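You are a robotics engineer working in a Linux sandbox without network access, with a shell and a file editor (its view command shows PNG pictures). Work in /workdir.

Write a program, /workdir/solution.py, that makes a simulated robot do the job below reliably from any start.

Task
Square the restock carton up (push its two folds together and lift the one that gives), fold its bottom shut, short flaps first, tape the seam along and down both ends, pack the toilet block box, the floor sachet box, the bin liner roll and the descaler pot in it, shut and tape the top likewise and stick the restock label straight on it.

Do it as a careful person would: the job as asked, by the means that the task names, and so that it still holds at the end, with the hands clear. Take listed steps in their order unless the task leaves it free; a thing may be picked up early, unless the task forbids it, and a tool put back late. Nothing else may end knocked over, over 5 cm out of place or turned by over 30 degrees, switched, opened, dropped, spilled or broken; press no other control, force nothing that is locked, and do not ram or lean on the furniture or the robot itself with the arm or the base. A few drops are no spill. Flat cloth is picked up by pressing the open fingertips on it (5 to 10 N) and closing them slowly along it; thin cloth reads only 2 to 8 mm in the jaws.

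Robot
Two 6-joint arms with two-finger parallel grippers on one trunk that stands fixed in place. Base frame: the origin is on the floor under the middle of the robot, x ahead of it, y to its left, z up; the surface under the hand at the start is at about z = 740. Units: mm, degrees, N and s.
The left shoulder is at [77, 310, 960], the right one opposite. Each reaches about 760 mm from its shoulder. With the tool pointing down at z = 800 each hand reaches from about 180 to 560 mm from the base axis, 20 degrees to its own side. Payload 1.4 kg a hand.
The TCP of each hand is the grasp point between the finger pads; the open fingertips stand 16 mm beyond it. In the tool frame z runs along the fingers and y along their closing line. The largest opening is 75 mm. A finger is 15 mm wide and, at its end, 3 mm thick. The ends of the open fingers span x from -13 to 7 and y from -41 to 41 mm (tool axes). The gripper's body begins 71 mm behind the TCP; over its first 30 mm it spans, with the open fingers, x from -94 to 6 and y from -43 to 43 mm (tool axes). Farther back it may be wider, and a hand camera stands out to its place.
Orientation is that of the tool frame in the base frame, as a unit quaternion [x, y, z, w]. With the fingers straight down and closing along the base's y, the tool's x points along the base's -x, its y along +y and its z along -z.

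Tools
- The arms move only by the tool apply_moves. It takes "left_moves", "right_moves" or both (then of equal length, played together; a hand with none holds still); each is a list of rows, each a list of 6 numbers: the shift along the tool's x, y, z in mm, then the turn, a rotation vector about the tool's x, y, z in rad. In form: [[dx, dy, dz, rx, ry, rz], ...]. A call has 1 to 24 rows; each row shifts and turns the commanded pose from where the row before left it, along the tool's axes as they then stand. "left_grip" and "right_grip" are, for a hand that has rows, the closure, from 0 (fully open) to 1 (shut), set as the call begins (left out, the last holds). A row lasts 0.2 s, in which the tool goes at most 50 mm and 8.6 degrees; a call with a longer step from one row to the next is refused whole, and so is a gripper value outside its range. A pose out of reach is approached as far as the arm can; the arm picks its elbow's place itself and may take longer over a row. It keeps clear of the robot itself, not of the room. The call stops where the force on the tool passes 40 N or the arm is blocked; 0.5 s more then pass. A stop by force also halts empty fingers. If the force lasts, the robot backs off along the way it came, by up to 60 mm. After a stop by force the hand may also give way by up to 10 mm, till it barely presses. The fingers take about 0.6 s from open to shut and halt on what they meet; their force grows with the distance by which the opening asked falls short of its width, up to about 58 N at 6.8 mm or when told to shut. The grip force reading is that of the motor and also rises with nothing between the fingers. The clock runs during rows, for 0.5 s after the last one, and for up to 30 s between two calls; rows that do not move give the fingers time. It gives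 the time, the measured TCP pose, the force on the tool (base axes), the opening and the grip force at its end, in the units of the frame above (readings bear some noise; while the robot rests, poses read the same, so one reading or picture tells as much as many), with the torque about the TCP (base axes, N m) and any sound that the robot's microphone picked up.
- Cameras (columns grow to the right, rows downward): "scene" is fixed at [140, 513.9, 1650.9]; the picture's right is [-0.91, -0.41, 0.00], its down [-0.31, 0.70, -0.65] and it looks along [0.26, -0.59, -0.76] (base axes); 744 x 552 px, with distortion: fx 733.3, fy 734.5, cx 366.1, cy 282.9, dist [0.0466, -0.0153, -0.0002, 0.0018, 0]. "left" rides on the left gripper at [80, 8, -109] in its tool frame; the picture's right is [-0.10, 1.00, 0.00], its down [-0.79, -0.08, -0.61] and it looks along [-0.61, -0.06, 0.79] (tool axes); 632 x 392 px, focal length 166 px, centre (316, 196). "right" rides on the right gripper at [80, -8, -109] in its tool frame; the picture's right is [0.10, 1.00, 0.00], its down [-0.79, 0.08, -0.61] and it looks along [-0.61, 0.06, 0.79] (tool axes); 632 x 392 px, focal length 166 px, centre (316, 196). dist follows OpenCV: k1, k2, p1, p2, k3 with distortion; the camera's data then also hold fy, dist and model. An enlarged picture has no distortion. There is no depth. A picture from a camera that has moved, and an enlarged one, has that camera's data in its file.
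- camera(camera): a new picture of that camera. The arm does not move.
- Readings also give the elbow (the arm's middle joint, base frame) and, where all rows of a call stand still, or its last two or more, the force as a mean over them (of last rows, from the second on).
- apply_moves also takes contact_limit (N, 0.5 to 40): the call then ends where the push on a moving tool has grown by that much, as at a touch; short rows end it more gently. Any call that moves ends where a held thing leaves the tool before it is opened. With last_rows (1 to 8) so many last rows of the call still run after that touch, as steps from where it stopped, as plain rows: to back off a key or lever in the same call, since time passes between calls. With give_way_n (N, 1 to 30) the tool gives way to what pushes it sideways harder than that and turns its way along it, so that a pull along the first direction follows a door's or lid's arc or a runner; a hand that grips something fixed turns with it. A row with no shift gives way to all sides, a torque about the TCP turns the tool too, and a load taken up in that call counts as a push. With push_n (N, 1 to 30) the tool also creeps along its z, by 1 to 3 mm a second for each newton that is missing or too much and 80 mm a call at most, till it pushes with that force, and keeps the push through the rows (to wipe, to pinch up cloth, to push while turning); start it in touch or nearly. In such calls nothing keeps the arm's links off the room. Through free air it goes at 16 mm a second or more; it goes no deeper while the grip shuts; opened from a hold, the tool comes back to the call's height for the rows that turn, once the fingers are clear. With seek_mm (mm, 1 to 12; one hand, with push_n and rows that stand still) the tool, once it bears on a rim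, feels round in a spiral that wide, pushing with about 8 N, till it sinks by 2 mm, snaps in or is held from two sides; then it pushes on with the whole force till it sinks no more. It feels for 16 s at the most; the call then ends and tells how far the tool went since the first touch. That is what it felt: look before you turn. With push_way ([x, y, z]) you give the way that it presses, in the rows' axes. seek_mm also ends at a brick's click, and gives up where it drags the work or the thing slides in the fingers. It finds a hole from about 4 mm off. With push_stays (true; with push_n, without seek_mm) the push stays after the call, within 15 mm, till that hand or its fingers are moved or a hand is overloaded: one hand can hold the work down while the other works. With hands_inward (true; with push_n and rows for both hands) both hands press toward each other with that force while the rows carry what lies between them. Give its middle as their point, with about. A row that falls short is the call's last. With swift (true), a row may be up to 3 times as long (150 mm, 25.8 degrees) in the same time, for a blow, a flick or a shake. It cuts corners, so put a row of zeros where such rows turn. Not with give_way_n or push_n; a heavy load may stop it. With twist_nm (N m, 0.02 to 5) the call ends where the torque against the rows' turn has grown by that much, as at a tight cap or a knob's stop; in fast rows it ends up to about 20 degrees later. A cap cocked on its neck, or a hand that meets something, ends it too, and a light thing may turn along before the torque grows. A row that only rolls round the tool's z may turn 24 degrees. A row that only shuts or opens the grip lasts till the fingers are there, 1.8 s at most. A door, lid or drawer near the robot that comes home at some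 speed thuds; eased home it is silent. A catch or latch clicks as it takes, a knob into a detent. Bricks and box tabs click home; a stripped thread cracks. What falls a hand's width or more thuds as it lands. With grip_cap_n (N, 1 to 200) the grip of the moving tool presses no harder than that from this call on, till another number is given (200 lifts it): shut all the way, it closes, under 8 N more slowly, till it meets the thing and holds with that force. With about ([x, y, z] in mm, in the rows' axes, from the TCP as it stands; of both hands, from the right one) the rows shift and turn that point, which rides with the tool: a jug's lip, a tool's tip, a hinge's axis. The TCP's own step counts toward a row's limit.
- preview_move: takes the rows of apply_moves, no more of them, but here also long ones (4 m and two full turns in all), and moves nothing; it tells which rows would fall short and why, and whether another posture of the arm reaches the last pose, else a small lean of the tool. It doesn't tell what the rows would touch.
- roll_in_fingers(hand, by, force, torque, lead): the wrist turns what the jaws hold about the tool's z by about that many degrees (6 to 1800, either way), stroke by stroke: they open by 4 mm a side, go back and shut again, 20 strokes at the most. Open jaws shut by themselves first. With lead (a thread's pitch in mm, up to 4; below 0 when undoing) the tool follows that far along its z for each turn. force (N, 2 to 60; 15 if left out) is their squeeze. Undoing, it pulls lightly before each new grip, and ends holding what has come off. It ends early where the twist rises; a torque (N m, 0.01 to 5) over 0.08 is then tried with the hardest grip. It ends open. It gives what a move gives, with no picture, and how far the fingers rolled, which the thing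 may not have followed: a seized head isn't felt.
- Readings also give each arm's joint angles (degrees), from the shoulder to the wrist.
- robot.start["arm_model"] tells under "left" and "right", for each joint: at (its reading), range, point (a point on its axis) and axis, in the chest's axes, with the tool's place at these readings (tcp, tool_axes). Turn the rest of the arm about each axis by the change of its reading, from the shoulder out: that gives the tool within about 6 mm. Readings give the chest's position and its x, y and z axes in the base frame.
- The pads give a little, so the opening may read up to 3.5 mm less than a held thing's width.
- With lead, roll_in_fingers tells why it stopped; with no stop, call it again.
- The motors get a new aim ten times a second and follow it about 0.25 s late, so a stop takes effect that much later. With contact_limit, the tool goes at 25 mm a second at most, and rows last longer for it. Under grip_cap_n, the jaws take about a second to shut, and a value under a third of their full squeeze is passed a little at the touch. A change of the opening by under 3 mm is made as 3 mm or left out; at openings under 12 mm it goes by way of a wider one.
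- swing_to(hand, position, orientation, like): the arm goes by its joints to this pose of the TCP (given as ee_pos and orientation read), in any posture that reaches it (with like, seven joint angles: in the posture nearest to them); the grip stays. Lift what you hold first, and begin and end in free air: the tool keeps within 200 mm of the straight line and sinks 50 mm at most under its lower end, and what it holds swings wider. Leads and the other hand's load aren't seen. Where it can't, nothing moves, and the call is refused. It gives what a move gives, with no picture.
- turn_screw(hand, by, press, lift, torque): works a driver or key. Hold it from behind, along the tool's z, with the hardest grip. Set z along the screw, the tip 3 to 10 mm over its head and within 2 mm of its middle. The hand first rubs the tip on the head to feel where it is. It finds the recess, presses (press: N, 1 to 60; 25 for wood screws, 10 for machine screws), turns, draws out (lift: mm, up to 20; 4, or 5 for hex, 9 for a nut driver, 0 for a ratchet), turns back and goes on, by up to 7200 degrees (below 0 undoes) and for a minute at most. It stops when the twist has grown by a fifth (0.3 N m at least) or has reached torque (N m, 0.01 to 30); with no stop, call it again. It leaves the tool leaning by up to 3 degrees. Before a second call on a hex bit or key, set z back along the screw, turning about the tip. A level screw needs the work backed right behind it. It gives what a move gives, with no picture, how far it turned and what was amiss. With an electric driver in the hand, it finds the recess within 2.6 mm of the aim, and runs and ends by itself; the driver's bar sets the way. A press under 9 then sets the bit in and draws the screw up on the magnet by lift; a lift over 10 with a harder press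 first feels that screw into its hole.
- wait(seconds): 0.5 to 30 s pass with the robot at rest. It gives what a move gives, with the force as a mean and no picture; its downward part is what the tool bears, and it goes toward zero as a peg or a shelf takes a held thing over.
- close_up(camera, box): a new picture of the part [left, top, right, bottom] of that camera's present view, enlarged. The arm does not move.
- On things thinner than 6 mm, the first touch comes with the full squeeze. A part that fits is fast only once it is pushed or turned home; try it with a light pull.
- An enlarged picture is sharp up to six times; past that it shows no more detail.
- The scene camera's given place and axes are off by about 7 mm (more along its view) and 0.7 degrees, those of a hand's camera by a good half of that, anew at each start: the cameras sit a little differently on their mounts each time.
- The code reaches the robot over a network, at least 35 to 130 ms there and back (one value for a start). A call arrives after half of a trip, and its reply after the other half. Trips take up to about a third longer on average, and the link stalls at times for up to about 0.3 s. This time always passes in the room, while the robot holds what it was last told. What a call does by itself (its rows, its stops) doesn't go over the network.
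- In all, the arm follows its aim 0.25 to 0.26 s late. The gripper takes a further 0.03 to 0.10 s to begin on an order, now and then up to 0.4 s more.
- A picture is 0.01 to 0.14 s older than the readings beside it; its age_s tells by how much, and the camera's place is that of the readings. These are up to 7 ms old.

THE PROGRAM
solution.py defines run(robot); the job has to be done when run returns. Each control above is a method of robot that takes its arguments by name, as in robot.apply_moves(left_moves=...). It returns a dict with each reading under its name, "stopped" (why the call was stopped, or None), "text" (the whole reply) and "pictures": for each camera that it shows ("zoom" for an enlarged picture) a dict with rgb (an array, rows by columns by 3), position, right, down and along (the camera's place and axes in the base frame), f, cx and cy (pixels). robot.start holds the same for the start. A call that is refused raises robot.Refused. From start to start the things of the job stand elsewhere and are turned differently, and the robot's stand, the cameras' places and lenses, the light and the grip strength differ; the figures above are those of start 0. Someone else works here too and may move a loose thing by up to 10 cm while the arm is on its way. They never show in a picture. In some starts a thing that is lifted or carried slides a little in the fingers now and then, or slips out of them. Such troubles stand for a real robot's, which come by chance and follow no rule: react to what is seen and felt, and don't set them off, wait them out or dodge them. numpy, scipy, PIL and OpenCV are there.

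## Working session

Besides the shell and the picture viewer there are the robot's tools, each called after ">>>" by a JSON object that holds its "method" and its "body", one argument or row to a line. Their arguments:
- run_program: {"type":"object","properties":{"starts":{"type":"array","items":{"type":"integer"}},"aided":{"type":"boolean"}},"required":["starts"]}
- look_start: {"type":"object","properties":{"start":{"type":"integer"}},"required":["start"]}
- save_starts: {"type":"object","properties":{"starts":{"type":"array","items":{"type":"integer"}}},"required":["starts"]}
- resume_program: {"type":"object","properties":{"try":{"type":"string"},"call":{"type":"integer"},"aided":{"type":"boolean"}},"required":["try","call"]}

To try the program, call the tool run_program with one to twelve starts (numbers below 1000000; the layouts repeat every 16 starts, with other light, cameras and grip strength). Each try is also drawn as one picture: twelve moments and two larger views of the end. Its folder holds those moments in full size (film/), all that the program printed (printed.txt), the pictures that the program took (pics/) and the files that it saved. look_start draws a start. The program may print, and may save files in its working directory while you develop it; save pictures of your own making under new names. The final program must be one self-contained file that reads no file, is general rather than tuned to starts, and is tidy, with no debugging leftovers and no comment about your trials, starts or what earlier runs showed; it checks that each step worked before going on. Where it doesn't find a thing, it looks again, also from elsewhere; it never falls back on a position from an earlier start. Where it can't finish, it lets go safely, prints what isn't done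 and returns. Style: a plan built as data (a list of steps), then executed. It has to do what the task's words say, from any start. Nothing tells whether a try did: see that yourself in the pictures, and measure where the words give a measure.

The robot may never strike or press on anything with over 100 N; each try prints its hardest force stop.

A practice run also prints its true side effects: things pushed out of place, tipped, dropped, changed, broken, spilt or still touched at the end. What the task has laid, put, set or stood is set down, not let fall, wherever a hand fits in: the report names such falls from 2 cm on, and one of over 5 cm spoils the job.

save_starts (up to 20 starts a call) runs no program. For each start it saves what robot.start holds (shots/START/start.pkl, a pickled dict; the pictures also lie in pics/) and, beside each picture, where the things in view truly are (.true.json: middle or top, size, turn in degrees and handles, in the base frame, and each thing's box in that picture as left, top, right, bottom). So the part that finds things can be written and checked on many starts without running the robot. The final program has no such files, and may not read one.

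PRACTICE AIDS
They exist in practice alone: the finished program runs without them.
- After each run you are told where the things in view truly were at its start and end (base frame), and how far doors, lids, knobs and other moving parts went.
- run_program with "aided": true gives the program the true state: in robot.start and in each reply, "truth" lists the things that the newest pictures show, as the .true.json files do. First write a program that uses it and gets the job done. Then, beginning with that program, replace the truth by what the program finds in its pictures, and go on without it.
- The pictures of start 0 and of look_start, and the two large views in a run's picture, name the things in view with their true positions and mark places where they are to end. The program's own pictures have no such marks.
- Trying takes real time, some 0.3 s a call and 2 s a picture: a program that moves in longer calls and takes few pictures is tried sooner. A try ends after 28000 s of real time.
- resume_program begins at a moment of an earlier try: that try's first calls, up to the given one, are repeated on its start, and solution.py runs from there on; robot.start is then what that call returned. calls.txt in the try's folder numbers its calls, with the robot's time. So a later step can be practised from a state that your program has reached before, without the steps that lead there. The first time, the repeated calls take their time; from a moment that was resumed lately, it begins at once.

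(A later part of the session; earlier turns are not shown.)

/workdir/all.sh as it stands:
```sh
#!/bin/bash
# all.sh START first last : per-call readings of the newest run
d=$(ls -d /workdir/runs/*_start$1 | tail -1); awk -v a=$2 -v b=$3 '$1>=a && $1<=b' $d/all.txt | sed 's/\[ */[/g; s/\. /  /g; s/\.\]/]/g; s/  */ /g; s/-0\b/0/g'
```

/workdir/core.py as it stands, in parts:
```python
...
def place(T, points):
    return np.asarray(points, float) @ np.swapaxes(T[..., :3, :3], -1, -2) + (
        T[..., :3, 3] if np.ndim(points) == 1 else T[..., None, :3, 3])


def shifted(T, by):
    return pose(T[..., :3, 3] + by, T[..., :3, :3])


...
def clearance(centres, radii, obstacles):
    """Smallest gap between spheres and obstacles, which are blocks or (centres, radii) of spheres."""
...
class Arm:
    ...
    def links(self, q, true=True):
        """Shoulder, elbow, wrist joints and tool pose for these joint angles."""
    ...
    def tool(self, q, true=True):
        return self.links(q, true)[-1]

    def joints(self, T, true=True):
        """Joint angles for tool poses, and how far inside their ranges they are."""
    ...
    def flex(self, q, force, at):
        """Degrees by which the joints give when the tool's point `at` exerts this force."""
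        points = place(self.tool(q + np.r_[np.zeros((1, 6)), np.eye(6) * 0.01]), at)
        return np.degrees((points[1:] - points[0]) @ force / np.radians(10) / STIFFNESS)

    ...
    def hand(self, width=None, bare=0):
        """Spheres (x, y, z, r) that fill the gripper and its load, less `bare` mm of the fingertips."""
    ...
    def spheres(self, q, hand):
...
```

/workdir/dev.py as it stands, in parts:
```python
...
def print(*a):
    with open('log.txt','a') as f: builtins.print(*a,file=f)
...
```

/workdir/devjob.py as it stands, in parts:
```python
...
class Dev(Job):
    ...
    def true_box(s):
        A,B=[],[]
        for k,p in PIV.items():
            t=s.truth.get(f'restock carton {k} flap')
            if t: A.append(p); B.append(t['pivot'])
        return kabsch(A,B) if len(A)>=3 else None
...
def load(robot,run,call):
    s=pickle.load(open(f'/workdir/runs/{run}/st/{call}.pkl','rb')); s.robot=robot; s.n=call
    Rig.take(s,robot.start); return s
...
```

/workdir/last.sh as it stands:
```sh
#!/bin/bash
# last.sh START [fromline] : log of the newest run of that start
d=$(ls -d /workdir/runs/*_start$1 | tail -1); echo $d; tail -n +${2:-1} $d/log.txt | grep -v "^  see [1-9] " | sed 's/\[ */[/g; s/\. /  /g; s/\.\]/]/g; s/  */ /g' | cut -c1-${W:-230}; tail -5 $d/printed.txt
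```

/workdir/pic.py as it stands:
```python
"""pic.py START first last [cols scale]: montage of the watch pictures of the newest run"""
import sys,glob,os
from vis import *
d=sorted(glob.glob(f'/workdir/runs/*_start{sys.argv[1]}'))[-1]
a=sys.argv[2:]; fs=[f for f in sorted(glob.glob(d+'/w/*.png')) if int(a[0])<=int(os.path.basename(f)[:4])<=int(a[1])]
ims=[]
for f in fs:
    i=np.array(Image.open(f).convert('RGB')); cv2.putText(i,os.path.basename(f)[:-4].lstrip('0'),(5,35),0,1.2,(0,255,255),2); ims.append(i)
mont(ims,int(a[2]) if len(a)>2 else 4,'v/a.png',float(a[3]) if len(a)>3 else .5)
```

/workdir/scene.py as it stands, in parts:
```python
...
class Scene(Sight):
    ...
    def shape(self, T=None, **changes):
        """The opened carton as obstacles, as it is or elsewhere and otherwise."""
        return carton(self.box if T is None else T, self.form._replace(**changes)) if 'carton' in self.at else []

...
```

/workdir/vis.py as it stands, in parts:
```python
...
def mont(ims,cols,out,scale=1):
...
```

View /workdir/v/a.png

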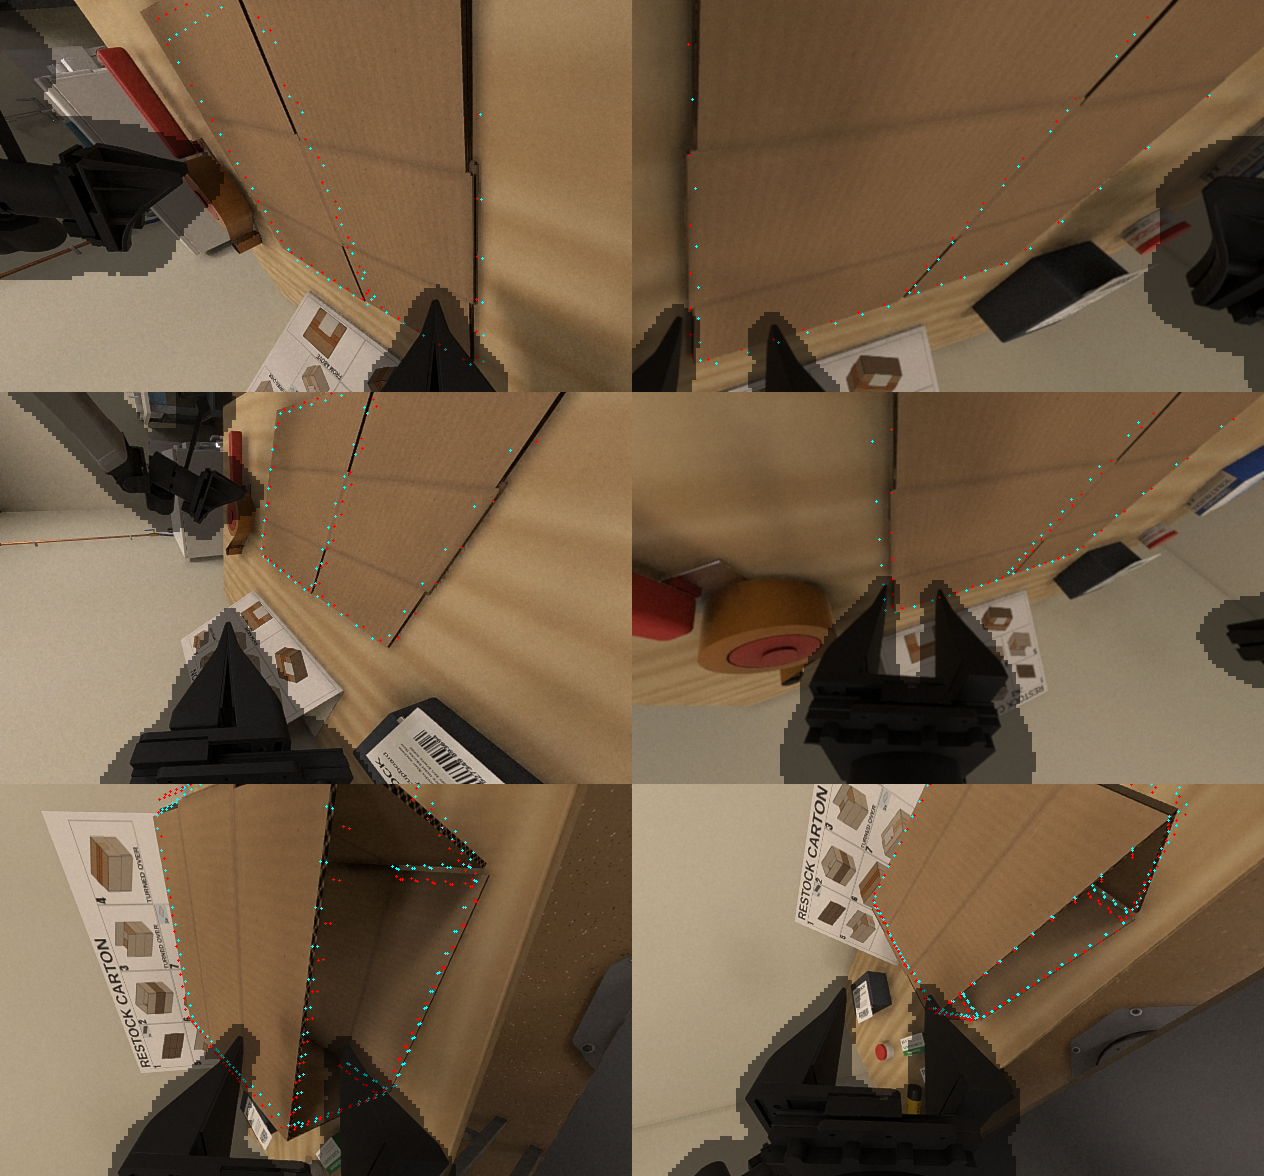

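```bash
cd /workdir; W=170 ./last.sh 0 | grep -v "^ *\[\|^  see" | head -30 | cut -c1-170; echo; W=170 ./last.sh 0 | awk '/^##### 11/{p=1} p' | head -24
```

```text
/workdir/runs/061_start0
##### 0 find the things t 0.0 call 0 MB 105
##### 1 make room for the carton t 0.0 call 0 MB 105
 station [440 -130] flat [-0 0 0 0 0 -0]
 carry toilet block box score 0.97 left [395 130] 20
gripped #5 t9 | l [413 98 753] err [-2 1 -2] F[1 0 1] w52 | r [254 -479 1002] err [0 0 -0] F[0 0 0] w75
lowered #10 t14 | l [395 133 753] err [-1 3 -2] F[0 -0 0] w52 | r [254 -479 1002] err [0 0 -0] F[0 0 0] w75
 carry bin liner roll score 0.65 right [305 -500] 140
!!!!! TROUBLE Failed('a pose is out of reach of the right arm') [637, 99, 88, 275, 235, 404, 32, 366, 394]
trouble #18 t28 | l [303 451 988] err [-2 -1 -0] F[3 0 1] w75 | r [605 -12 820] err [-2 0 -1] F[-6 -3 1] w75
##### 1 make room for the carton t 39.5 call 27 MB 165
 station [440 -130] flat [-0 0 0 0 0 0]
 carry bin liner roll score 0.6 right [305 -500] 140
gripped #32 t50 | l [302 450 1006] err [-0 0 0] F[-0 -2 0] w75 | r [615 -23 754] err [-2 2 -2] F[-1 -0 1] w44
 >> 36 60.1 ["right hand out of reach, approached as far as the arm can: row 2 (row 2: the arm would meet the robot's body; short by 20.0 mm and 1.0 degrees)"]
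!!!!! TROUBLE Failed('the robot stopped: a pose was out of reach') [637, 99, 88, 276, 268, 251, 404, 32, 385]
trouble #38 t61 | l [302 450 1006] err [-0 0 0] F[-1 -1 -1] w75 | r [301 -494 826] err [1 0 0] F[-1 0 -1] w44
lowered #49 t76 | l [302 450 1023] err [0 -0 -0] F[0 0 -0] w75 | r [618 -23 760] err [1 2 4] F[0 2 1] w44
##### 1 make room for the carton t 87.1 call 56 MB 165
 station [440 -130] flat [0 0 0 0 0 0]
 carry bin liner roll score 0.42 right [305 -500] 140
gripped #62 t98 | l [302 450 1023] err [0 -0 -0] F[-0 -1 0] w75 | r [620 -25 754] err [-1 0 -2] F[-6 -1 1] w44
 >> 66 108.9 ["right hand out of reach, approached as far as the arm can: row 2 (row 2: the arm would meet the robot's body; short by 20.0 mm and 1.0 degrees)"]
!!!!! TROUBLE Failed('the robot stopped: a pose was out of reach') [637, 99, 88, 276, 268, 251, 404, 32, 385]
trouble #68 t110 | l [302 450 1023] err [0 -0 -0] F[-0 0 -2] w75 | r [302 -494 828] err [1 0 -0] F[0 -0 -0] w44
lowered #79 t125 | l [302 450 1038] err [0 0 -0] F[-0 1 0] w75 | r [620 -25 758] err [-0 1 2] F[0 0 0] w44
##### 1 make room for the carton t 135.4 call 86 MB 165
 station [440 -130] flat [0 0 0 0 0 0]
 carry bin liner roll score 0.19 right [305 -500] 140
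gripped #91 t145 | l [302 450 1039] err [0 0 0] F[0 -1 -1] w75 | r [632 -7 762] err [1 1 3] F[-3 -2 3] w44

##### 11 lay the carton on its side t 471.8 call 259 MB 196
 turn the carton left score 1.1 room 17.0 z [0.8 -0.5 -0.3]
 turn the carton right score 0.97 room 15.0 z [0.3 0.9 -0.3]
turning #266 t489 | l [373 -53 970] err [7 -12 32] F[-3 1 -2] w75 | r [497 -232 947] err [-8 18 0] F[9 -7 -3] w0
 [447 -121 876] hd 138 z [-1 -0 -100] bB90 bW92 fB90 fT1 lB90 lT0 lW88 rB90 rW88
turning #268 t492 | l [407 -34 954] err [8 -10 22] F[-6 3 1] w75 | r [499 -229 951] err [-6 20 5] F[-1 -1 1] w0
 [448 -121 876] hd 138 z [0 0 -100] bB90 bT1 bW92 fB90 lB90 lT0 lW88 rB90 rW88
turning #270 t494 | l [438 -24 959] err [1 -13 80] F[-9 6 17] w73 | r [507 -224 936] err [-5 25 41] F[-3 -0 9] w0
 [461 -121 876] hd 137 z [-1 -0 -100] bB90 bW92 fB90 fT-2 lB90 lT0 lW88 rB90 rW88
set down #274 t497 | l [465 5 945] err [34 -7 92] F[2 0 18] w74 | r [519 -270 868] err [-0 1 -1] F[-9 8 1] w0
 [491 -96 885] hd 136 z [-13 -13 -98] bB90 bW92 fB90 fT-1 lB90 lT0 lW88 rB90 rW88
 see 20 carton 2 [449 -88 827] 89 [59 16] ERR [-52 -73 -2] -88.7
 see 21 carton 4 [523 -34 827] 78 [73 10] ERR [22 -19 -2] 81.0
 see 22 carton 4 [510 -88 827] 88 [63 20] ERR [9 -73 -2] -89.9
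##### 12 stand it on its bottom t 508.5 call 283 MB 201
 stand up right score 1.57 top 70 z [0.7 -0 -0.7]
 see 23 carton 1 [518 -70 827] 88 [65 11] ERR [17 -55 -2] -89.0
 see 24 carton 1 [518 -28 827] 88 [70 19] ERR [17 -13 -2] -89.5
!!!!! TROUBLE Failed('the carton was not where it had been') [637, 214, 84]
trouble #290 t526 | l [302 453 987] err [-2 2 -1] F[1 0 -1] w75 | r [384 -64 1031] err [-0 2 1] F[0 -3 -4] w60
 [501 -15 828] hd 177 z [-5 -100 0] bB90 bT1 bW92 fB90 fT-1 lB90 lT1 lW88 rB90 rT0
 see 25 carton 2 [517 -28 827] 89 [70 19] ERR [16 -13 -2] -88.4
##### 12 stand it on its bottom t 540.6 call 301 MB 201
 stand up right score 1.51 top 70 z [0.8 -0 -0.6]
```

```bash
cd /workdir; ./all.sh 0 33 39 | cut -d'|' -f1,3; grep -h ">>" runs/061_start*/log.txt | grep -v "heard" | cut -c1-200 | sort | uniq | head; grep -B6 -A2 "out of reach" runs/061_start14/log.txt | cut -c1-150 | head -14; python3 - <<'EOF'
import cv2
im=cv2.imread('/workdir/start0/pics/000_scene.png'); cv2.imwrite('/workdir/v/a.png',cv2.resize(im[150:552,250:744],None,fx=1.8,fy=1.8))
EOF
```

```text
33 51.0 | r [616 -23 813] e[-1 2 -3] P[0 0 0] F[6 2 -3] w44 q[19 68 44 28 59 -33]
35 59.2 | r [300 -493 828] e[8 -4 7] P[0 0 0] F[5 -1 0] w44 q[-36 -1 159 -28 93 4]
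37 60.9 | r [301 -494 826] e[1 0 0] P[0 0 0] F[-1 0 -1] w44 q[-36 0 159 -30 93 4]
39 61.7 | r [301 -494 826] e[1 0 0] P[0 0 0] F[0 1 -1] w44 q[-36 0 159 -30 93 4]
  >> 36 60.1 ["right hand out of reach, approached as far as the arm can: row 2 (row 2: the arm would meet the robot's body; short by 20.0 mm and 1.0 degrees)"]
  >> 57 94.6 ['stopped in row 8 (right hand): the arm was blocked; the commanded pose is now the measured one']
  >> 60 122.4 ['stopped in row 3 (right hand): the arm was blocked; the commanded pose is now the measured one']
  >> 66 108.9 ["right hand out of reach, approached as far as the arm can: row 2 (row 2: the arm would meet the robot's body; short by 20.0 mm and 1.0 degrees)"]
  >> 72 139.3 ["left hand out of reach, approached as far as the arm can: row 3 (row 3: the arm would meet the robot's body; short by 13.0 mm and 2.0 degrees)"]
lowered #61 t118 | l [302. 453. 987.] err [-2.  2. -0.] F[-1. -2. -0.] w0 | r [ 256. -325.  755.] err [-4. -0. -1.] F[-0.  0.  1.] w52
      [ 413. -154.  740.] hd 106 z [ 93.  33. -14.] bB0 bT0 bW178 fB0 lB0 rB0 rT0 rW2
##### 2 square the carton up t 121.6 call 64 MB 286
   square both score 0.85
  see 11 flat carton 2 [371. -63. 742.] 113 [72. 36.] ERR [-2.  4.  0.] -1.3
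   table [319.1  58.7 744.6] [ 487.2 -345.5  743.6]
  >> 72 139.3 ["left hand out of reach, approached as far as the arm can: row 3 (row 3: the arm would meet the robot's body; short by 13.0 mm and 2.0 
!!!!! TROUBLE Failed('the robot stopped: a pose was out of reach') [637, 140, 32, 385]
trouble #75 t141 | l [319.  59. 745.] err [-0. -1.  1.] F[ 1.  0. -0.] w0 | r [ 475. -328.  754.] err [-0. -0. -1.] F[-2.  1. -1.] w40
      [ 417. -156.  734.] hd 118 z [86. 43. 27.] bB0 bW178 lB0 lT0 lW2 rB0 rT0 rW2
```

View /workdir/v/a.png

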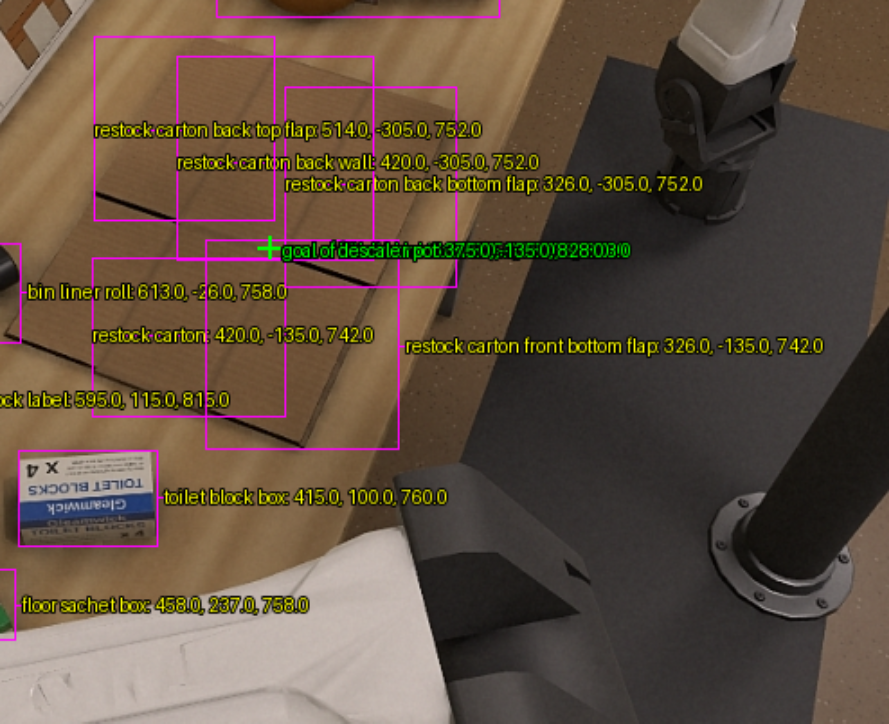

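```bash
cd /workdir; ./all.sh 14 68 76 | cut -c1-200; cat > t1.py <<'EOF'
from devjob import *
def rep(a,q,tag):
    c,r=a.spheres(q,a.hand(0)); sh,el,kn,wr,T=a.links(q)
    g=[np.array([clearance(c[i:i+1],r[i:i+1],[o]) for i in range(len(c))]) for o in TRUNK]
    print(tag,q,'plate',g[0][3:].min(),3+g[0][3:].argmin(),c[3+g[0][3:].argmin()],'mast',g[1].min(),g[1].argmin(),c[g[1].argmin()],'kn-sh',np.linalg.norm(kn-sh).round(),'wr-sh',np.linalg.norm(wr-sh).round())
j=pickle.load(open('runs/061_start0/st/38.pkl','rb')); a=j.right
for dz in (0,-20,-40): rep(a,a.joints(shifted(a.now,dz*UP))[0]-a.offset,dz)
j=pickle.load(open('runs/061_start14/st/75.pkl','rb')); a=j.left; al=j.at['flat carton'][:3,0]
for F in (0,4,10,20): rep(a,a.read+a.flex(a.q,-F*al-8*UP,TIP),F)
a=Arm('right')
for q in SURVEY[5:7]: rep(a,q,'survey')
EOF
python3 t1.py
```

```text
70 136.8 | l [318 59 747] e[-2 1 -3] P[0 0 0] F[0 0 4] w0 q[28 33 149 -43 74 61] | r [490 -346 753] e[1 0 3] P[0 0 0] F[0 0 2] w40 q[-10 59 67 60 66 -34]
71 138.1 | l [319 59 745] e[-1 1 3] P[0 0 -2] F[-2 3 9] w0 q[27 35 149 -46 72 61] | r [487 -346 744] e[-2 0 2] P[0 0 -2] F[-5 0 7] w40 q[-10 60 68 59 66 -34]
74 141.0 | l [319 59 745] e[0 -1 1] P[0 0 0] F[1 0 0] w0 q[27 35 149 -46 72 61] | r [482 -345 746] e[0 0 -1] P[0 0 0] F[-2 1 -1] w40 q[-10 60 68 60 66 -34]
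76 142.4 | l [322 53 753] e[3 -6 8] P[0 0 0] F[1 0 1] w20 q[27 35 149 -48 71 62] | r [482 -345 746] e[0 0 0] P[0 0 0] F[-1 0 0] w40 q[-10 60 68 61 66 -34]
0 [-35.7  -0.  159.7 -24.8  92.7   5.9] plate 27.526561737060547 53 [ 162.7 -382.   844.5] mast 188.69125366210938 2 [  53.1 -307.6 1229.2] kn-sh 152.0 wr-sh 194.0
-20 [-35.7   6.8 161.1 -33.   92.7   5.9] plate 41.992332458496094 53 [ 162.7 -382.   824.6] mast 202.19235229492188 0 [  63.3 -314.9 1070. ] kn-sh 146.0 wr-sh 195.0
-40 [-35.7  14.3 161.9 -41.4  92.7   5.9] plate 36.535552978515625 7 [ 168.2 -390.2  980.6] mast 211.73147583007812 0 [  74.4 -322.9 1067.5] kn-sh 142.0 wr-sh 197.0
0 [ 27.1  36.9 149.9 -36.7  75.2  58.1] plate 50.808143615722656 53 [160.  112.2 812.3] mast 141.39903259277344 53 [160.  112.2 812.3] kn-sh 193.0 wr-sh 248.0
4 [ 27.6  36.4 149.  -39.5  74.   58.7] plate 52.84534454345703 53 [169.3 104.4 815.9] mast 145.30856323242188 53 [169.3 104.4 815.9] kn-sh 197.0 wr-sh 255.0
10 [ 28.3  35.7 147.6 -43.8  72.3  59.7] plate 56.64924621582031 53 [182.4  93.  822.7] mast 151.41737365722656 53 [182.4  93.  822.7] kn-sh 203.0 wr-sh 264.0
20 [ 29.4  34.5 145.2 -51.   69.5  61.3] plate 64.55516052246094 53 [201.8  74.6 837.3] mast 161.94454956054688 53 [201.8  74.6 837.3] kn-sh 213.0 wr-sh 278.0
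survey [ -7. -44. 158. -10.  74. -60.] plate 147.78077697753906 53 [ 260.3 -426.5 1012.3] mast 160.4401092529297 2 [-102.2 -280.1 1149.9] kn-sh 159.0 wr-sh 187.0
survey [ 52. -21. 159.  20. 131. -96.] plate 43.430511474609375 46 [ 190.4 -187.   909.7] mast 125.73489379882812 7 [ 142.5 -194.4 1064.5] kn-sh 155.0 wr-sh 146.0
```

```bash
cd /workdir; for s in 1 9 2; do W=150 ./last.sh $s | awk '/^##### 11/{p=1} /^##### 12/{p=0} p' | sed 's/bB90.*//; s/ w[0-9]*//g' | grep -v "^  *see\|trouble" | head -24 | paste - - | cut -c1-230; done; ./all.sh 0 260 274 | sed 's/q\[[^]]*\]//g'
```

```text
##### 11 lay the carton on its side t 520.5 call 263 MB 195	 turn the carton left score 1.44 room 22.0 z [0.9 -0.5 -0.2]
 turn the carton right score 1.07 room 16.0 z [0.3 0.9 -0.3]	turning #270 t540 | l [395 -30 931] err [-2 5 -7] F[-4 5 -7] | r [535 -239 939] err [-1 3 -7] F[6 -5 -2]
 [484 -117 903] hd 128 z [-41 -32 -86] 	turning #272 t542 | l [428 -17 926] err [-2 2 -6] F[-7 7 0] | r [534 -244 943] err [-0 3 -3] F[-1 -0 -0]
 [488 -123 889] hd 117 z [-79 -39 -48] 	turning #274 t544 | l [471 -8 878] err [1 2 -1] F[-6 7 1] | r [538 -247 891] err [-1 3 -4] F[-0 -5 2]
 [493 -125 839] hd 104 z [-97 -25 0] 	set down #278 t548 | l [464 15 852] err [0 2 -1] F[4 -2 -4] | r [546 -273 865] err [0 -1 -4] F[-9 7 3]
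 [498 -128 829] hd 107 z [-96 -29 0] 	
##### 11 lay the carton on its side t 467.3 call 248 MB 217	 turn the carton left score 1.36 room 20.0 z [0.8 -0.5 -0.2]
 turn the carton right score 0.74 room 12.0 z [0.3 0.9 -0.3]	turning #255 t484 | l [392 -35 929] err [-4 2 -9] F[-2 1 -5] | r [533 -242 946] err [0 4 0] F[5 -5 -2]
 [447 -169 872] hd 134 z [-74 -64 19] 	turning #257 t486 | l [416 -25 927] err [-14 -5 -5] F[-12 9 -2] | r [534 -242 947] err [1 6 1] F[1 -2 1]
 [472 -137 881] hd 126 z [-79 -60 -16] 	turning #259 t489 | l [463 -13 882] err [-7 -3 3] F[-6 7 -1] | r [542 -246 895] err [3 4 -0] F[-2 -1 1]
 [482 -134 836] hd 112 z [-92 -37 9] 	set down #263 t492 | l [464 13 852] err [-1 1 -1] F[5 -2 -2] | r [547 -272 871] err [1 1 2] F[-10 8 2]
 [483 -136 829] hd 109 z [-95 -32 -0] 	
##### 11 lay the carton on its side t 350.9 call 177 MB 201	 turn the carton left score 1.18 room 18.0 z [0.8 -0.5 -0.3]
 turn the carton right score 1.07 room 16.0 z [0.3 0.9 -0.3]	turning #185 t373 | l [352 -55 967] err [10 -13 28] F[1 -4 -3] | r [473 -228 942] err [-16 17 -4] F[-0 1 -2]
 [429 -118 876] hd 141 z [0 0 -100] 	turning #187 t376 | l [388 -35 955] err [13 -11 24] F[-5 2 2] | r [476 -229 949] err [-12 18 3] F[-5 4 1]
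 [430 -119 876] hd 141 z [0 0 -100] 	turning #189 t378 | l [422 -24 961] err [7 -13 82] F[-11 6 21] | r [484 -227 931] err [-10 21 36] F[-3 -1 9]
 [451 -125 876] hd 138 z [-0 -0 -100] 	set down #193 t382 | l [444 4 948] err [35 -7 95] F[1 3 18] | r [501 -268 881] err [-0 2 12] F[0 0 1]
 [478 -100 884] hd 137 z [-11 -12 -99] 	!!!!! TROUBLE Failed('the carton has not turned') [637, 269]
 [480 -98 885] hd 137 z [-12 -13 -98] 	##### 11 lay the carton on its side t 405.0 call 207 MB 201
 turn the carton left score 1.18 room 18.0 z [0.8 -0.5 -0.3]	 turn the carton right score 1.07 room 16.0 z [0.3 0.9 -0.3]
turning #214 t424 | l [360 -63 964] err [8 -11 26] F[-0 0 -2] | r [479 -245 943] err [-11 15 -4] F[2 -1 -2]	 [430 -137 876] hd 135 z [0 0 -100] 
turning #216 t426 | l [392 -41 956] err [12 -11 24] F[-2 -0 1] | r [479 -236 945] err [-10 19 -0] F[3 -4 -0]	 [430 -137 876] hd 135 z [-0 -0 -100] 
turning #218 t429 | l [422 -24 960] err [6 -13 81] F[-10 7 19] | r [489 -229 936] err [-5 20 41] F[1 -4 8]	 [449 -136 876] hd 133 z [-0 -0 -100] 
set down #222 t432 | l [451 2 947] err [43 -8 94] F[2 0 17] | r [500 -272 871] err [-1 -1 2] F[-4 3 -0]	 [480 -112 885] hd 131 z [-13 -12 -98] 
261 480.9 | l [325 -44 874] e[-1 1 -2] P[0 0 0] F[0 0 -2] w75  | r [502 -309 971] e[2 1 -1] P[0 0 0] F[4 -3 -1] w60 
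262 484.3 | l [324 -44 874] e[-1 0 -2] P[0 0 0] F[0 2 1] w75  | r [532 -258 878] e[2 1 2] P[0 0 0] F[-1 1 1] w0 
263 485.4 | l [339 -59 874] e[-3 2 -2] P[0 0 0] F[-3 4 2] w75  | r [517 -244 875] e[4 -1 -1] P[0 0 0] F[8 -6 -1] w0 
264 486.4 | l [340 -60 875] e[-2 1 -1] P[6 -5 0] F[-8 10 1] w75  | r [516 -243 875] e[2 0 -1] P[-6 5 0] F[12 -9 -2] w0 
265 489.2 | l [373 -53 970] e[7 -12 32] P[5 -6 0] F[-3 1 -2] w75  | r [497 -232 947] e[-8 18 0] P[-5 6 0] F[9 -7 -3] w0 
267 491.6 | l [407 -34 954] e[8 -10 22] P[4 -7 0] F[-6 3 1] w75  | r [499 -229 951] e[-6 20 5] P[-4 7 0] F[-1 -1 1] w0 
269 493.8 | l [438 -24 959] e[1 -13 80] P[2 -8 0] F[-9 6 17] w73  | r [507 -224 936] e[-5 25 41] P[-2 8 0] F[-3 0 9] w0 
271 495.1 | l [445 -23 954] e[7 -12 103] P[2 -8 0] F[-9 10 25] w73  | r [512 -225 936] e[-1 24 69] P[-2 8 0] F[-2 0 12] w0 
272 496.2 | l [446 -19 952] e[9 -8 101] P[0 0 0] F[-6 6 26] w73  | r [515 -229 934] e[3 21 67] P[0 0 0] F[0 2 11] w0 
273 497.4 | l [465 5 945] e[34 -7 92] P[0 0 0] F[2 0 18] w74  | r [519 -270 868] e[0 1 -1] P[0 0 0] F[-9 8 1] w0 
```

```bash
cd /workdir; W=150 ./last.sh 0 | grep -A1 "^taped2" | sed 's/bB90.*//'; W=150 ./last.sh 2 | awk '/^##### 11/{p++} /^##### 12/{p=0} p==3' | sed 's/bB90.*//; s/ w[0-9]*//g' | grep -v "^  *see\|trouble" | tail -n +4| head -8 | paste - - | cut -c1-230; ./all.sh 1 266 270 | sed 's/q\[[^]]*\]//g'; ./all.sh 2 181 185 | sed 's/q\[[^]]*\]//g'; python3 pic.py 0 250 275 3 0.55
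```

```text
taped2 #259 t472 | l [301 453 985] err [-3 2 -2] F[3 1 1] w0 | r [502 -310 971] err [2 1 -1] F[6 -4 1] w60
 [446 -127 876] hd 136 z [0 0 -100] 
turning #243 t474 | l [346 -53 933] err [-8 -2 -5] F[-5 5 -5] | r [481 -260 943] err [-2 5 -4] F[4 -5 -2]	 [385 -182 889] hd 134 z [-71 -65 27] 
turning #245 t476 | l [371 -33 934] err [-11 -4 2] F[-9 7 1] | r [484 -253 940] err [-1 4 -5] F[8 -8 -1]	 [418 -146 895] hd 125 z [-80 -56 -20] 
turning #247 t478 | l [419 -25 892] err [3 -14 13] F[-4 1 4] | r [484 -226 894] err [-11 23 -1] F[0 -1 1]	 [404 -151 829] hd 90 z [-100 -0 0] 
set down #251 t482 | l [417 12 884] err [8 1 31] F[4 -1 5] | r [502 -270 870] err [0 0 1] F[-5 4 1]	 [403 -128 853] hd 89 z [-100 1 0] 
266 534.3 | l [356 -33 875] e[0 2 -1] P[0 0 0] F[0 2 1] w74  | r [565 -248 877] e[2 0 1] P[0 0 0] F[1 -1 -1] w0 
267 535.5 | l [372 -48 875] e[-1 3 -1] P[0 0 0] F[-4 4 2] w74  | r [549 -235 871] e[2 -3 -5] P[0 0 0] F[8 -5 -1] w0 
268 536.5 | l [373 -49 877] e[0 2 1] P[6 -5 0] F[-10 13 4] w74  | r [547 -233 871] e[0 0 -5] P[-6 5 0] F[10 -8 -2] w0 
269 539.7 | l [395 -30 931] e[-2 5 -7] P[5 -6 0] F[-4 5 -7] w74  | r [535 -239 939] e[-1 3 -7] P[-5 6 0] F[6 -5 -2] w0 
181 368.2 | l [301 -44 873] e[0 2 -3] P[0 0 0] F[0 0 2] w75  | r [515 -249 875] e[-1 0 -1] P[0 0 0] F[-6 6 1] w0 
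182 369.4 | l [316 -60 875] e[-2 1 -1] P[0 0 0] F[-4 7 3] w75  | r [500 -237 873] e[2 -2 -3] P[0 0 0] F[6 -5 -2] w0 
183 370.6 | l [317 -60 875] e[-1 0 -1] P[6 -5 0] F[-9 11 3] w75  | r [499 -235 873] e[1 0 -3] P[-6 5 0] F[10 -7 -2] w0 
184 373.4 | l [352 -55 967] e[10 -13 28] P[5 -6 0] F[1 -4 -3] w75  | r [473 -228 942] e[-16 17 -4] P[-5 6 0] F[0 1 -2] w0 
```

View /workdir/v/a.png

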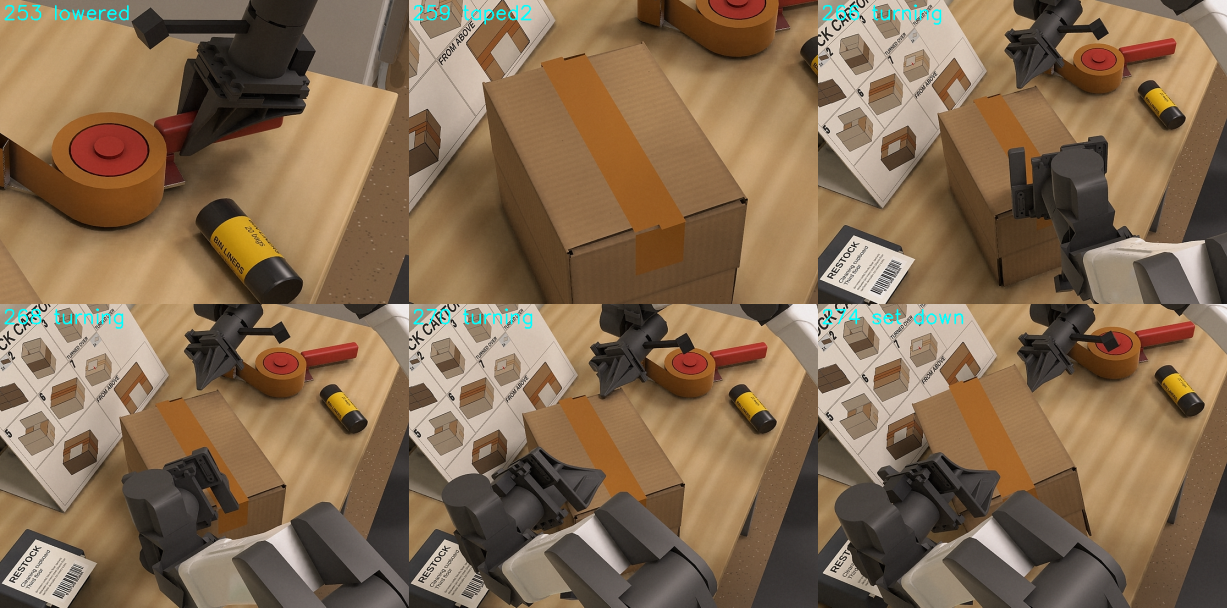

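```bash
cd /workdir; cat > t1.py <<'EOF'
from devjob import *
import re,glob
def qs(s,call):
    for l in open(f'runs/061_start{s}/all.txt'):
        if int(l.split()[0])==call: return [np.array(m.split(),float) for m in re.findall(r'q\[([^\]]*)\]',l)]
for s,st,call,tag in ((0,259,264,'FAIL'),(2,177,183,'FAIL'),(2,207,212,'FAIL'),(1,263,268,'ok'),(9,248,253,'swing')):
    j=pickle.load(open(f'runs/061_start{s}/st/{st}.pkl','rb')); B=j.box; Tb=j.true_box()
    o=f'{s} {tag} '
    for a,q in zip(j.arms,qs(s,call)):
        T=np.linalg.inv(B)@a.tool(q); h=37.5 if a is j.left else 0
        o+=f'| {place(T,[[-1,h,15],[-1,-h,15]][:1+(h>0)]).round().tolist()} z{T[:3,2]} x{T[:3,0]} '
    print(o, 'boxerr',(B-Tb)[:3,3] if Tb is not None else '')
EOF
python3 t1.py
```

```text
0 FAIL | [[126.0, -6.0, 17.0], [126.0, 59.0, -21.0]] z[-0.9 -0.2 -0.3] x[ 0.3 -0.5 -0.8] | [[-124.0, 37.0, -0.0]] z[ 0.4 -0.8 -0.3] x[0.8 0.3 0.5]  boxerr [ 4.7 -0.2 -0.5]
2 FAIL | [[122.0, -3.0, 18.0], [123.0, 62.0, -20.0]] z[-0.9 -0.2 -0.3] x[ 0.3 -0.5 -0.8] | [[-127.0, 39.0, 1.0]] z[ 0.4 -0.9 -0.3] x[0.9 0.4 0.1]  boxerr [ 0.9  3.4 -0.4]
2 FAIL | [[125.0, -10.0, 15.0], [125.0, 55.0, -23.0]] z[-0.9 -0.2 -0.3] x[ 0.4 -0.5 -0.8] | [[-128.0, 41.0, -2.0]] z[ 0.4 -0.8 -0.3] x[0.8 0.3 0.5]  boxerr [ 1.8  0.8 -0.4]
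1 ok | [[125.0, 0.0, 27.0], [125.0, 53.0, -26.0]] z[-0.9 -0.2 -0.2] x[ 0.3 -0.7 -0.7] | [[-122.0, 40.0, -5.0]] z[ 0.4 -0.8 -0.3] x[0.9 0.4 0.1]  boxerr [ 4.6  4.8 -0.4]
9 swing | [[123.0, 1.0, 26.0], [124.0, 53.0, -27.0]] z[-0.9 -0.2 -0.2] x[ 0.3 -0.7 -0.7] | [[-124.0, 39.0, -1.0]] z[ 0.4 -0.8 -0.3] x[ 0.5 -0.1  0.9]  boxerr [ 2.2 -0.6 -0.5]
```

```bash
cd /workdir; for s in 0 1 2 3 9 14; do echo "== $s"; W=150 ./last.sh $s | awk '/^##### 2 /{p=1} /^##### [13] /{p=0} p' | grep -v "^  *see\|^#####\|table\|square both\|^trouble" | sed -E 's/^ ([0-9.]+) \[[^ ]+ [^ ]+ ([^ ]+) ?\] miss.*/r\1:\2/; s/^(lifted|pressed|over) (#[0-9]+).*\| r \[[^]]*\] err (\[[^]]*\]).*/\1\2 \3/; s/^ .* (lW[0-9]+).*/\1/; s/^ \[.*//; s/!!!!! TROUBLE Failed..the robot stopped://' | paste -sd' ' | cut -c1-700; done
```

```text
== 0
r7.2:-2.3 r7.2:-0.8 r7.2:0.4 lifted#118 [2 8 4] lW34  405.63 390.28 pressed#123 [-1 10 13] lW92 over#125 [28 -10 23] lW135
== 1
r7.2:-3.8 r7.2:-3.6 r7.2:-0.8 r7.2:-2 r7.2:1.8 r7.2:-0.7  >> 60 122.4 ['stopped in row 3 (right hand): the arm was blocked; the commanded pose is now the measured one']  stopped in row 3 (right hand): the arm was blocked; the commanded pose is now the measured one') [637, 156, 1 lW2 r6.4:-3.7 r6.4:-2.7 r6.4:-2.9 r6.4:-1 r6.4:-0.6 lifted#106 [6 -3 3] lW2  400.98 399.6 r7.4:-0 lifted#114 [5 -4 -1] lW2  398.9 399.23 r5.5:-0.6 lifted#122 [-2 8 -0] lW32  397.84 385.33 pressed#127 [14 -4 11] lW83 over#129 [24 -3 27] lW135
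== 2
r7.2:-1.5 r7.2:-1.6 r7.2:0.9 r7.2:-0.1 lifted#35 [2 4 3] lW33  403.56 388.65 pressed#40 [2 9 13] lW93 over#42 [12 1 24] lW135
== 3
r7.2:-3.7 r7.2:-0.3 lifted#81 [8 11 11] lW36  405.45 387.66 pressed#86 [12 5 11] lW91 over#88 [20 -2 25] lW135
== 9
r7.2:-5.7 r7.2:0.4  >> 57 94.6 ['stopped in row 8 (right hand): the arm was blocked; the commanded pose is now the measured one']  stopped in row 8 (right hand): the arm was blocked; the commanded pose is now the measured one') [637, 157, 4 lW2 r6.4:-4.4 r6.4:-3.7 r6.4:0.9 r6.4:2.6 r6.4:-0.2 lifted#90 [2 6 3] lW34  396.3 381.88 pressed#96 [1 6 14] lW91 over#98 [19 -10 26] lW135
== 14
 >> 72 139.3 ["left hand out of reach, approached as far as the arm can: row 3 (row 3: the arm would meet the robot's body; short by 13.0 mm and 2.0 d  a pose was out of reach') [637, 140, 32, 385] lW2 r6.4:-4 r6.4:-0.7 lifted#102 [-5 5 1] lW34  404.33 389.44 pressed#108 [-8 3 13] lW90 over#110 [4 -10 25] lW135
```

```bash
cd /workdir; ./all.sh 1 57 60 | cut -d'|' -f1,3; ./all.sh 1 101 105 | cut -d'|' -f1,3;  ./all.sh 1 118 121 | cut -d'|' -f1,3; ./all.sh 9 54 57 | cut -d'|' -f1,3; ./all.sh 9 86 89 | cut -d'|' -f1,3; for s in 0 2 3 14; do ./all.sh $s 20 130 | cut -d'|' -f3 | grep -E "P\[-?[0-9]+ (1[3-9]|2[0-9])" | head -1; done
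```

```text
57 118.5 | r [628 -313 752] e[-2 -4 -7] P[0 0 0] F[8 -3 -2] w40 q[-11 62 69 26 50 -21]
58 119.3 | r [626 -310 751] e[-4 -1 -9] P[-2 4 0] F[4 -4 -1] w40 q[-10 62 69 26 49 -21]
59 120.7 | r [623 -307 747] e[-4 5 -4] P[-4 9 0] F[5 -7 0] w41 q[-10 62 69 26 49 -21]
60 122.4 | r [629 -312 752] e[0 0 0] P[0 0 0] F[0 0 0] w40 q[-10 61 70 25 51 -22]
101 197.2 | r [637 -309 752] e[-3 -1 -8] P[-2 4 0] F[7 -6 -2] w41 q[-10 62 69 22 51 -15]
102 198.2 | r [634 -306 749] e[-3 4 -4] P[-4 9 0] F[6 -8 2] w41 q[-10 62 70 22 51 -16]
103 199.3 | r [632 -302 753] e[-6 8 -10] P[-7 16 0] F[10 -13 -3] w41 q[-9 61 70 22 51 -16]
104 201.8 | r [637 -297 791] e[-1 7 -3] P[-7 16 0] F[11 -14 -1] w41 q[-9 57 69 26 51 -15]
105 204.8 | r [637 -292 842] e[6 -3 3] P[-4 9 0] F[4 -9 0] w41 q[-8 50 70 28 52 -13]
118 233.0 | r [636 -302 750] e[-2 5 -2] P[-4 9 0] F[5 -9 3] w41 q[-9 62 70 21 51 -15]
119 234.2 | r [633 -298 753] e[-4 10 -9] P[-7 16 0] F[8 -15 -2] w41 q[-9 61 70 22 50 -15]
120 236.6 | r [633 -294 788] e[-5 11 -5] P[-7 16 0] F[6 -13 0] w41 q[-9 57 69 26 50 -15]
121 239.6 | r [629 -280 837] e[-2 8 -1] P[-4 9 0] F[4 -8 0] w41 q[-7 50 71 30 51 -13]
54 89.7 | r [520 -508 753] e[-1 -1 -2] P[0 4 0] F[2 -6 -2] w40 q[-33 56 77 24 54 -17]
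55 90.7 | r [519 -505 754] e[-1 4 0] P[0 10 0] F[1 -8 0] w40 q[-33 56 77 25 54 -18]
56 91.9 | r [519 -501 760] e[-1 8 -4] P[0 18 0] F[3 -18 -3] w41 q[-33 56 76 27 53 -18]
57 94.6 | r [532 -507 796] e[0 0 0] P[0 0 0] F[-1 0 -1] w40 q[-32 52 76 28 56 -18]
86 149.8 | r [535 -507 750] e[-1 4 -2] P[0 10 0] F[5 -13 -1] w41 q[-32 61 69 29 53 -19]
87 151.0 | r [534 -504 752] e[-3 7 -9] P[-1 17 0] F[2 -16 -3] w41 q[-32 61 68 30 53 -20]
88 153.4 | r [544 -498 795] e[5 8 3] P[-1 17 0] F[4 -16 0] w41 q[-31 56 66 35 53 -19]
89 156.4 | r [540 -482 839] e[2 6 3] P[0 10 0] F[2 -9 1] w40 q[-30 50 69 38 53 -17]
 r [424 -415 769] e[1 7 1] P[0 20 0] F[4 -20 -2] w41 q[-29 42 99 31 53 -20]
 r [343 -390 765] e[2 6 1] P[2 21 0] F[-2 -17 0] w41 q[-30 31 121 29 57 -20]
 r [422 -363 759] e[-7 7 -5] P[1 20 0] F[-1 -16 -3] w41 q[-22 27 138 -22 60 1]
 r [471 -326 762] e[-4 8 -2] P[-7 19 0] F[11 -16 -3] w41 q[-9 55 74 59 65 -33]
```

```bash
cd /workdir; W=130 ./last.sh 1 | grep -A7 "station" | grep "station\|lag\|see" | head -5; W=150 ./last.sh 5 | grep -v "^ *\[\|^gripped\|^lowered\|^trouble" | sed -n 3,32p | cut -c1-110; grep "see [1-9] " runs/061_start5/log.txt | head -5 | cut -c1-100
```

```text
 station [470 -130] flat [21.9 -12.1 0 0 0 0 ]
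 station [470 -130] flat [0 0 0 0 0 0]
 station [470 -130] flat [0 0 0 0 0 0]
stock 56.6 cpu 35.51
##### 1 make room for the carton t 56.6 call 48 MB 284
 station [440 -130] flat [13.9 20.7 0 0 0 0.5]
 carry toilet block box score 0.89 right [-55 -545] 160
 see 10 toilet block box 1 [484 11 760] -18 [78 62] ERR [1 2 0] 0.2
 bB0 bT0 bW178
 carry bin liner roll score 0.61 right [125 -770] 0
 see 11 bin liner roll 1 [654 -10 758] 29 [74 30] ERR [12 6 0] 0.4
 bT0
 move the flat carton left score 1.37 z [0.1 -0.6 -0.8] [0 -0.4 -0.9]
 move the flat carton right score 1.8 z [0 0 -1] [0 0 -1]
 lag [-6.7 7.5 -0 ] [32.2 -4 -0 ]
 lag [-0.3 -0.6 -0 ] [19.5 0.7 -0 ]
 lag [-0.7 -1 -0 ] [3.4 3.7 -0 ]
shoved #92 t184 | l [356 -80 781] err [-1 1 -2] F[-1 -0 -2] w0 | r [281 -229 784] err [-2 0 -0] F[-1 1 -2] w0
 see 12 flat carton 2 [337 -168 742] 39 [67 25] ERR [8 -4 0] 2.2
 see 13 flat carton 4 [338 -173 742] 38 [71 33] ERR [9 -9 0] 0.7
 station [440 -130] flat [-4.5 35.1 0 0 0 0.5]
 move the flat carton left score 1.13 z [0 -0.4 -0.9] [0 -0.4 -0.9]
 move the flat carton right score 2.01 z [0 0 -1] [0 0 -1]
 lag [-11.5 5.5 -0 ] [11.5 -2.9 -0 ]
 lag [-1.6 -1.9 -0 ] [10.5 -2.6 -0 ]
 lag [-1 -2 -0] [10.1 -2.2 -0 ]
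shoved #107 t207 | l [341 -79 780] err [1 3 -3] F[1 -0 -2] w0 | r [272 -230 787] err [-1 1 2] F[-0 -0 -3] w0
 see 14 flat carton 2 [325 -166 742] 46 [64 17] ERR [1 -8 0] 3.6
 see 15 flat carton 4 [334 -167 742] 42 [76 35] ERR [10 -9 0] -0.1
!!!!! TROUBLE Failed('there is no place to square the carton up') [637, 97, 72]
 see 16 flat carton 1 [328 -158 742] 42 [67 29] ERR [4 0 0] 0.2
##### 1 make room for the carton t 230.7 call 124 MB 284
 station [440 -130] flat [16.8 18.5 0 0 0 0.5]
  see 1 table 24 [ 410. -303.  740.] -45 [48. 48.]
  see 2 leaflet 24 [ 494. -484.  873.] -135 [89. 39.] ERR [ 1. -4. -0.] 0.1
  see 3 label 24 [ 728. -106.  815.] -164 [92. 68.] ERR [1. 1. 0.] -0.1
  see 4 tape gun 24 [ 211. -714.  769.] -47 [85. 59.]
  see 5 flat carton 24 [ 326. -170.  742.] 34 [63. 39.] ERR [-1. -1.  0.] 0.9
```

```bash
cd /workdir; W=190 ./last.sh 14 | awk '/^##### 3 /{p=1} p' | sed 's/| l [^|]*| r/r/' | head -16; W=190 ./last.sh 9 | awk '/^over/{p=1} p' | sed 's/| l [^|]*| r/r/' | head -9; W=190 ./last.sh 9 | awk '/^##### 13/{p=1} p' | sed 's/| l [^|]*| r/r/' | grep -v "^ \[" | head -16 | cut -c1-150
```

```text
##### 3 stand it bottom up t 221.4 call 114 MB 286
 stand up right score 1.57 top 70 z [0.6 0.3 -0.7]
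 see 15 carton 1 [389 -100 827] 115 [67 24] ERR [-5 3 -2] 0.8
pinched #121 t237 r [477 -78 1024] err [-1 -3 -4] F[-2 -1 1] w3
 [489 -65 892] hd 113 z [70 33 -63] bB-5 bT0 bW100 fB0 lB0 lW80 rB0 rT0 rW80
tipped #124 t244 r [436 -152 1018] err [-0 -5 -3] F[-5 -2 -3] w3
 [387 -150 896] hd 95 z [34 4 -94] bB2 bT0 bW102 fB0 lB0 lW78 rB0 rT0 rW78
 see 16 carton 1 [436 -143 876] 98 [57 26] ERR [5 -5 0] 3.3
##### 4 lay the tape gun ready t 253.7 call 130 MB 286
##### 5 fold the short bottom flaps in t 253.7 call 130 MB 286
 fold a short flap left score 0.97 z [0.3 -0.7 -0.7] [0.5 -0.4 -0.8]
 fold a short flap right score 0.9 z [0.3 0.5 -0.8] [0.3 0.5 -0.8]
short in #136 t274 r [440 -222 877] err [-5 -15 -13] F[1 1 3] w0
 [440 -130 875] hd 117 z [-2 8 -100] bB-2 bW162 fB-2 fT0 lB3 lT0 lW18 rB2 rW18
free #138 t276 r [445 -221 966] err [-0 -4 -0] F[1 0 -3] w0
 [426 -141 884] hd 136 z [1 -9 -100] bB0 bT0 bW140 fB-1 lB1 lT0 lW40 rB1 rW40
over #98 t174 r [545 -219 877] err [19 -10 26] F[-1 -4 13] w40
 [537 -183 786] hd 93 z [100 5 0] bB0 bT0 bW45 fB0 fT0 lW135 rB0 rT0 rW135
##### 3 stand it bottom up t 182.6 call 102 MB 217
 stand up right score 1.51 top 62 z [0.7 -0 -0.7]
!!!!! TROUBLE Failed('the flap is not in the jaws') [637, 216, 172]
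trouble #109 t199 r [542 -287 1026] err [1 -0 -2] F[-4 1 -2] w0
 [523 -280 828] hd 88 z [100 -3 -0] bB0 bT0 bW95 fB0 fT0 lB0 lT0 lW85 rB0
##### 3 stand it bottom up t 209.2 call 118 MB 217
 stand up right score 1.51 top 62 z [0.7 -0 -0.7]
##### 13 pack the toilet block box t 531.9 call 282 MB 217
 pack toilet block box score 1.06 right
 see 22 toilet block box 1 [395 182 760] 60 [80 57] ERR [2 4 0] 0.4
gripped #288 t544 r [407 205 758] err [-0 1 -0] F[0 -0 3] w52
 see 23 carton 1 [462 -109 793] 92 [29 9] ERR [1 19 0] -5.1
 see 24 carton 1 [461 -128 793] 94 [56 25] ERR [-1 1 1] -2.3
!!!!! TROUBLE Failed('the carton was not where it had been') [637, 372, 84]
trouble #294 t552 r [485 -183 1042] err [-0 -1 -2] F[6 1 2] w52
lowered #304 t564 r [405 203 759] err [-2 -2 0] F[2 3 -1] w52
 see 25 carton 1 [463 -127 793] 97 [69 31] ERR [2 2 1] 0.4
##### 13 pack the toilet block box t 578.0 call 311 MB 217
 pack toilet block box score 1.06 right
 see 26 toilet block box 1 [419 210 760] 61 [78 58] ERR [-3 -1 0] 0.2
!!!!! TROUBLE Failed('a pose is out of reach of the right arm') [637, 370, 235, 404, 32, 366, 394]
trouble #315 t587 r [409 207 825] err [1 2 2] F[-1 -1 2] w75
 see 27 carton 1 [465 -124 793] 99 [73 28] ERR [4 5 1] 1.8
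```

```bash
cd /workdir; python3 - <<'EOF'
import cv2,glob,numpy as np
from vis import mont
L=[]
for s,ns in ((5,(92,107)),(14,(124,136,138)),(9,(98,109))):
    for n in ns:
        f=glob.glob(f'runs/061_start{s}/w/{n:04d}*')[0]; L.append(cv2.imread(f)[...,::-1].copy())
L.append(cv2.resize(cv2.imread(sorted(glob.glob('runs/061_start5/film/*'))[-1])[...,::-1],L[0].shape[1::-1]))
mont(L,4,'v/a.png',.5)
EOF
./all.sh 14 131 137 | sed 's/q\[[^]]*\]//g'
```

```text
131 260.2 | l [304 453 991] e[0 2 4] P[0 0 0] F[2 0 -1] w0  | r [303 -453 990] e[-1 -2 2] P[0 0 0] F[5 -2 4] w44 
132 264.5 | l [416 -1 988] e[0 0 -1] P[0 0 0] F[-6 4 -2] w0  | r [303 -453 989] e[-2 -2 2] P[0 0 0] F[3 0 2] w44 
133 267.5 | l [416 -2 988] e[0 0 -1] P[0 0 0] F[-3 3 -1] w0  | r [455 -286 989] e[0 -1 0] P[0 0 0] F[-6 0 -3] w0 
135 274.5 | l [432 -62 894] e[4 17 3] P[0 3 -4] F[5 -2 7] w0  | r [440 -222 877] e[-5 -15 -13] P[0 -3 -4] F[1 1 3] w0 
137 276.4 | l [428 -65 962] e[2 5 -4] P[0 0 0] F[-3 3 -3] w0  | r [445 -221 966] e[0 -4 0] P[0 0 0] F[1 0 -3] w0 
```

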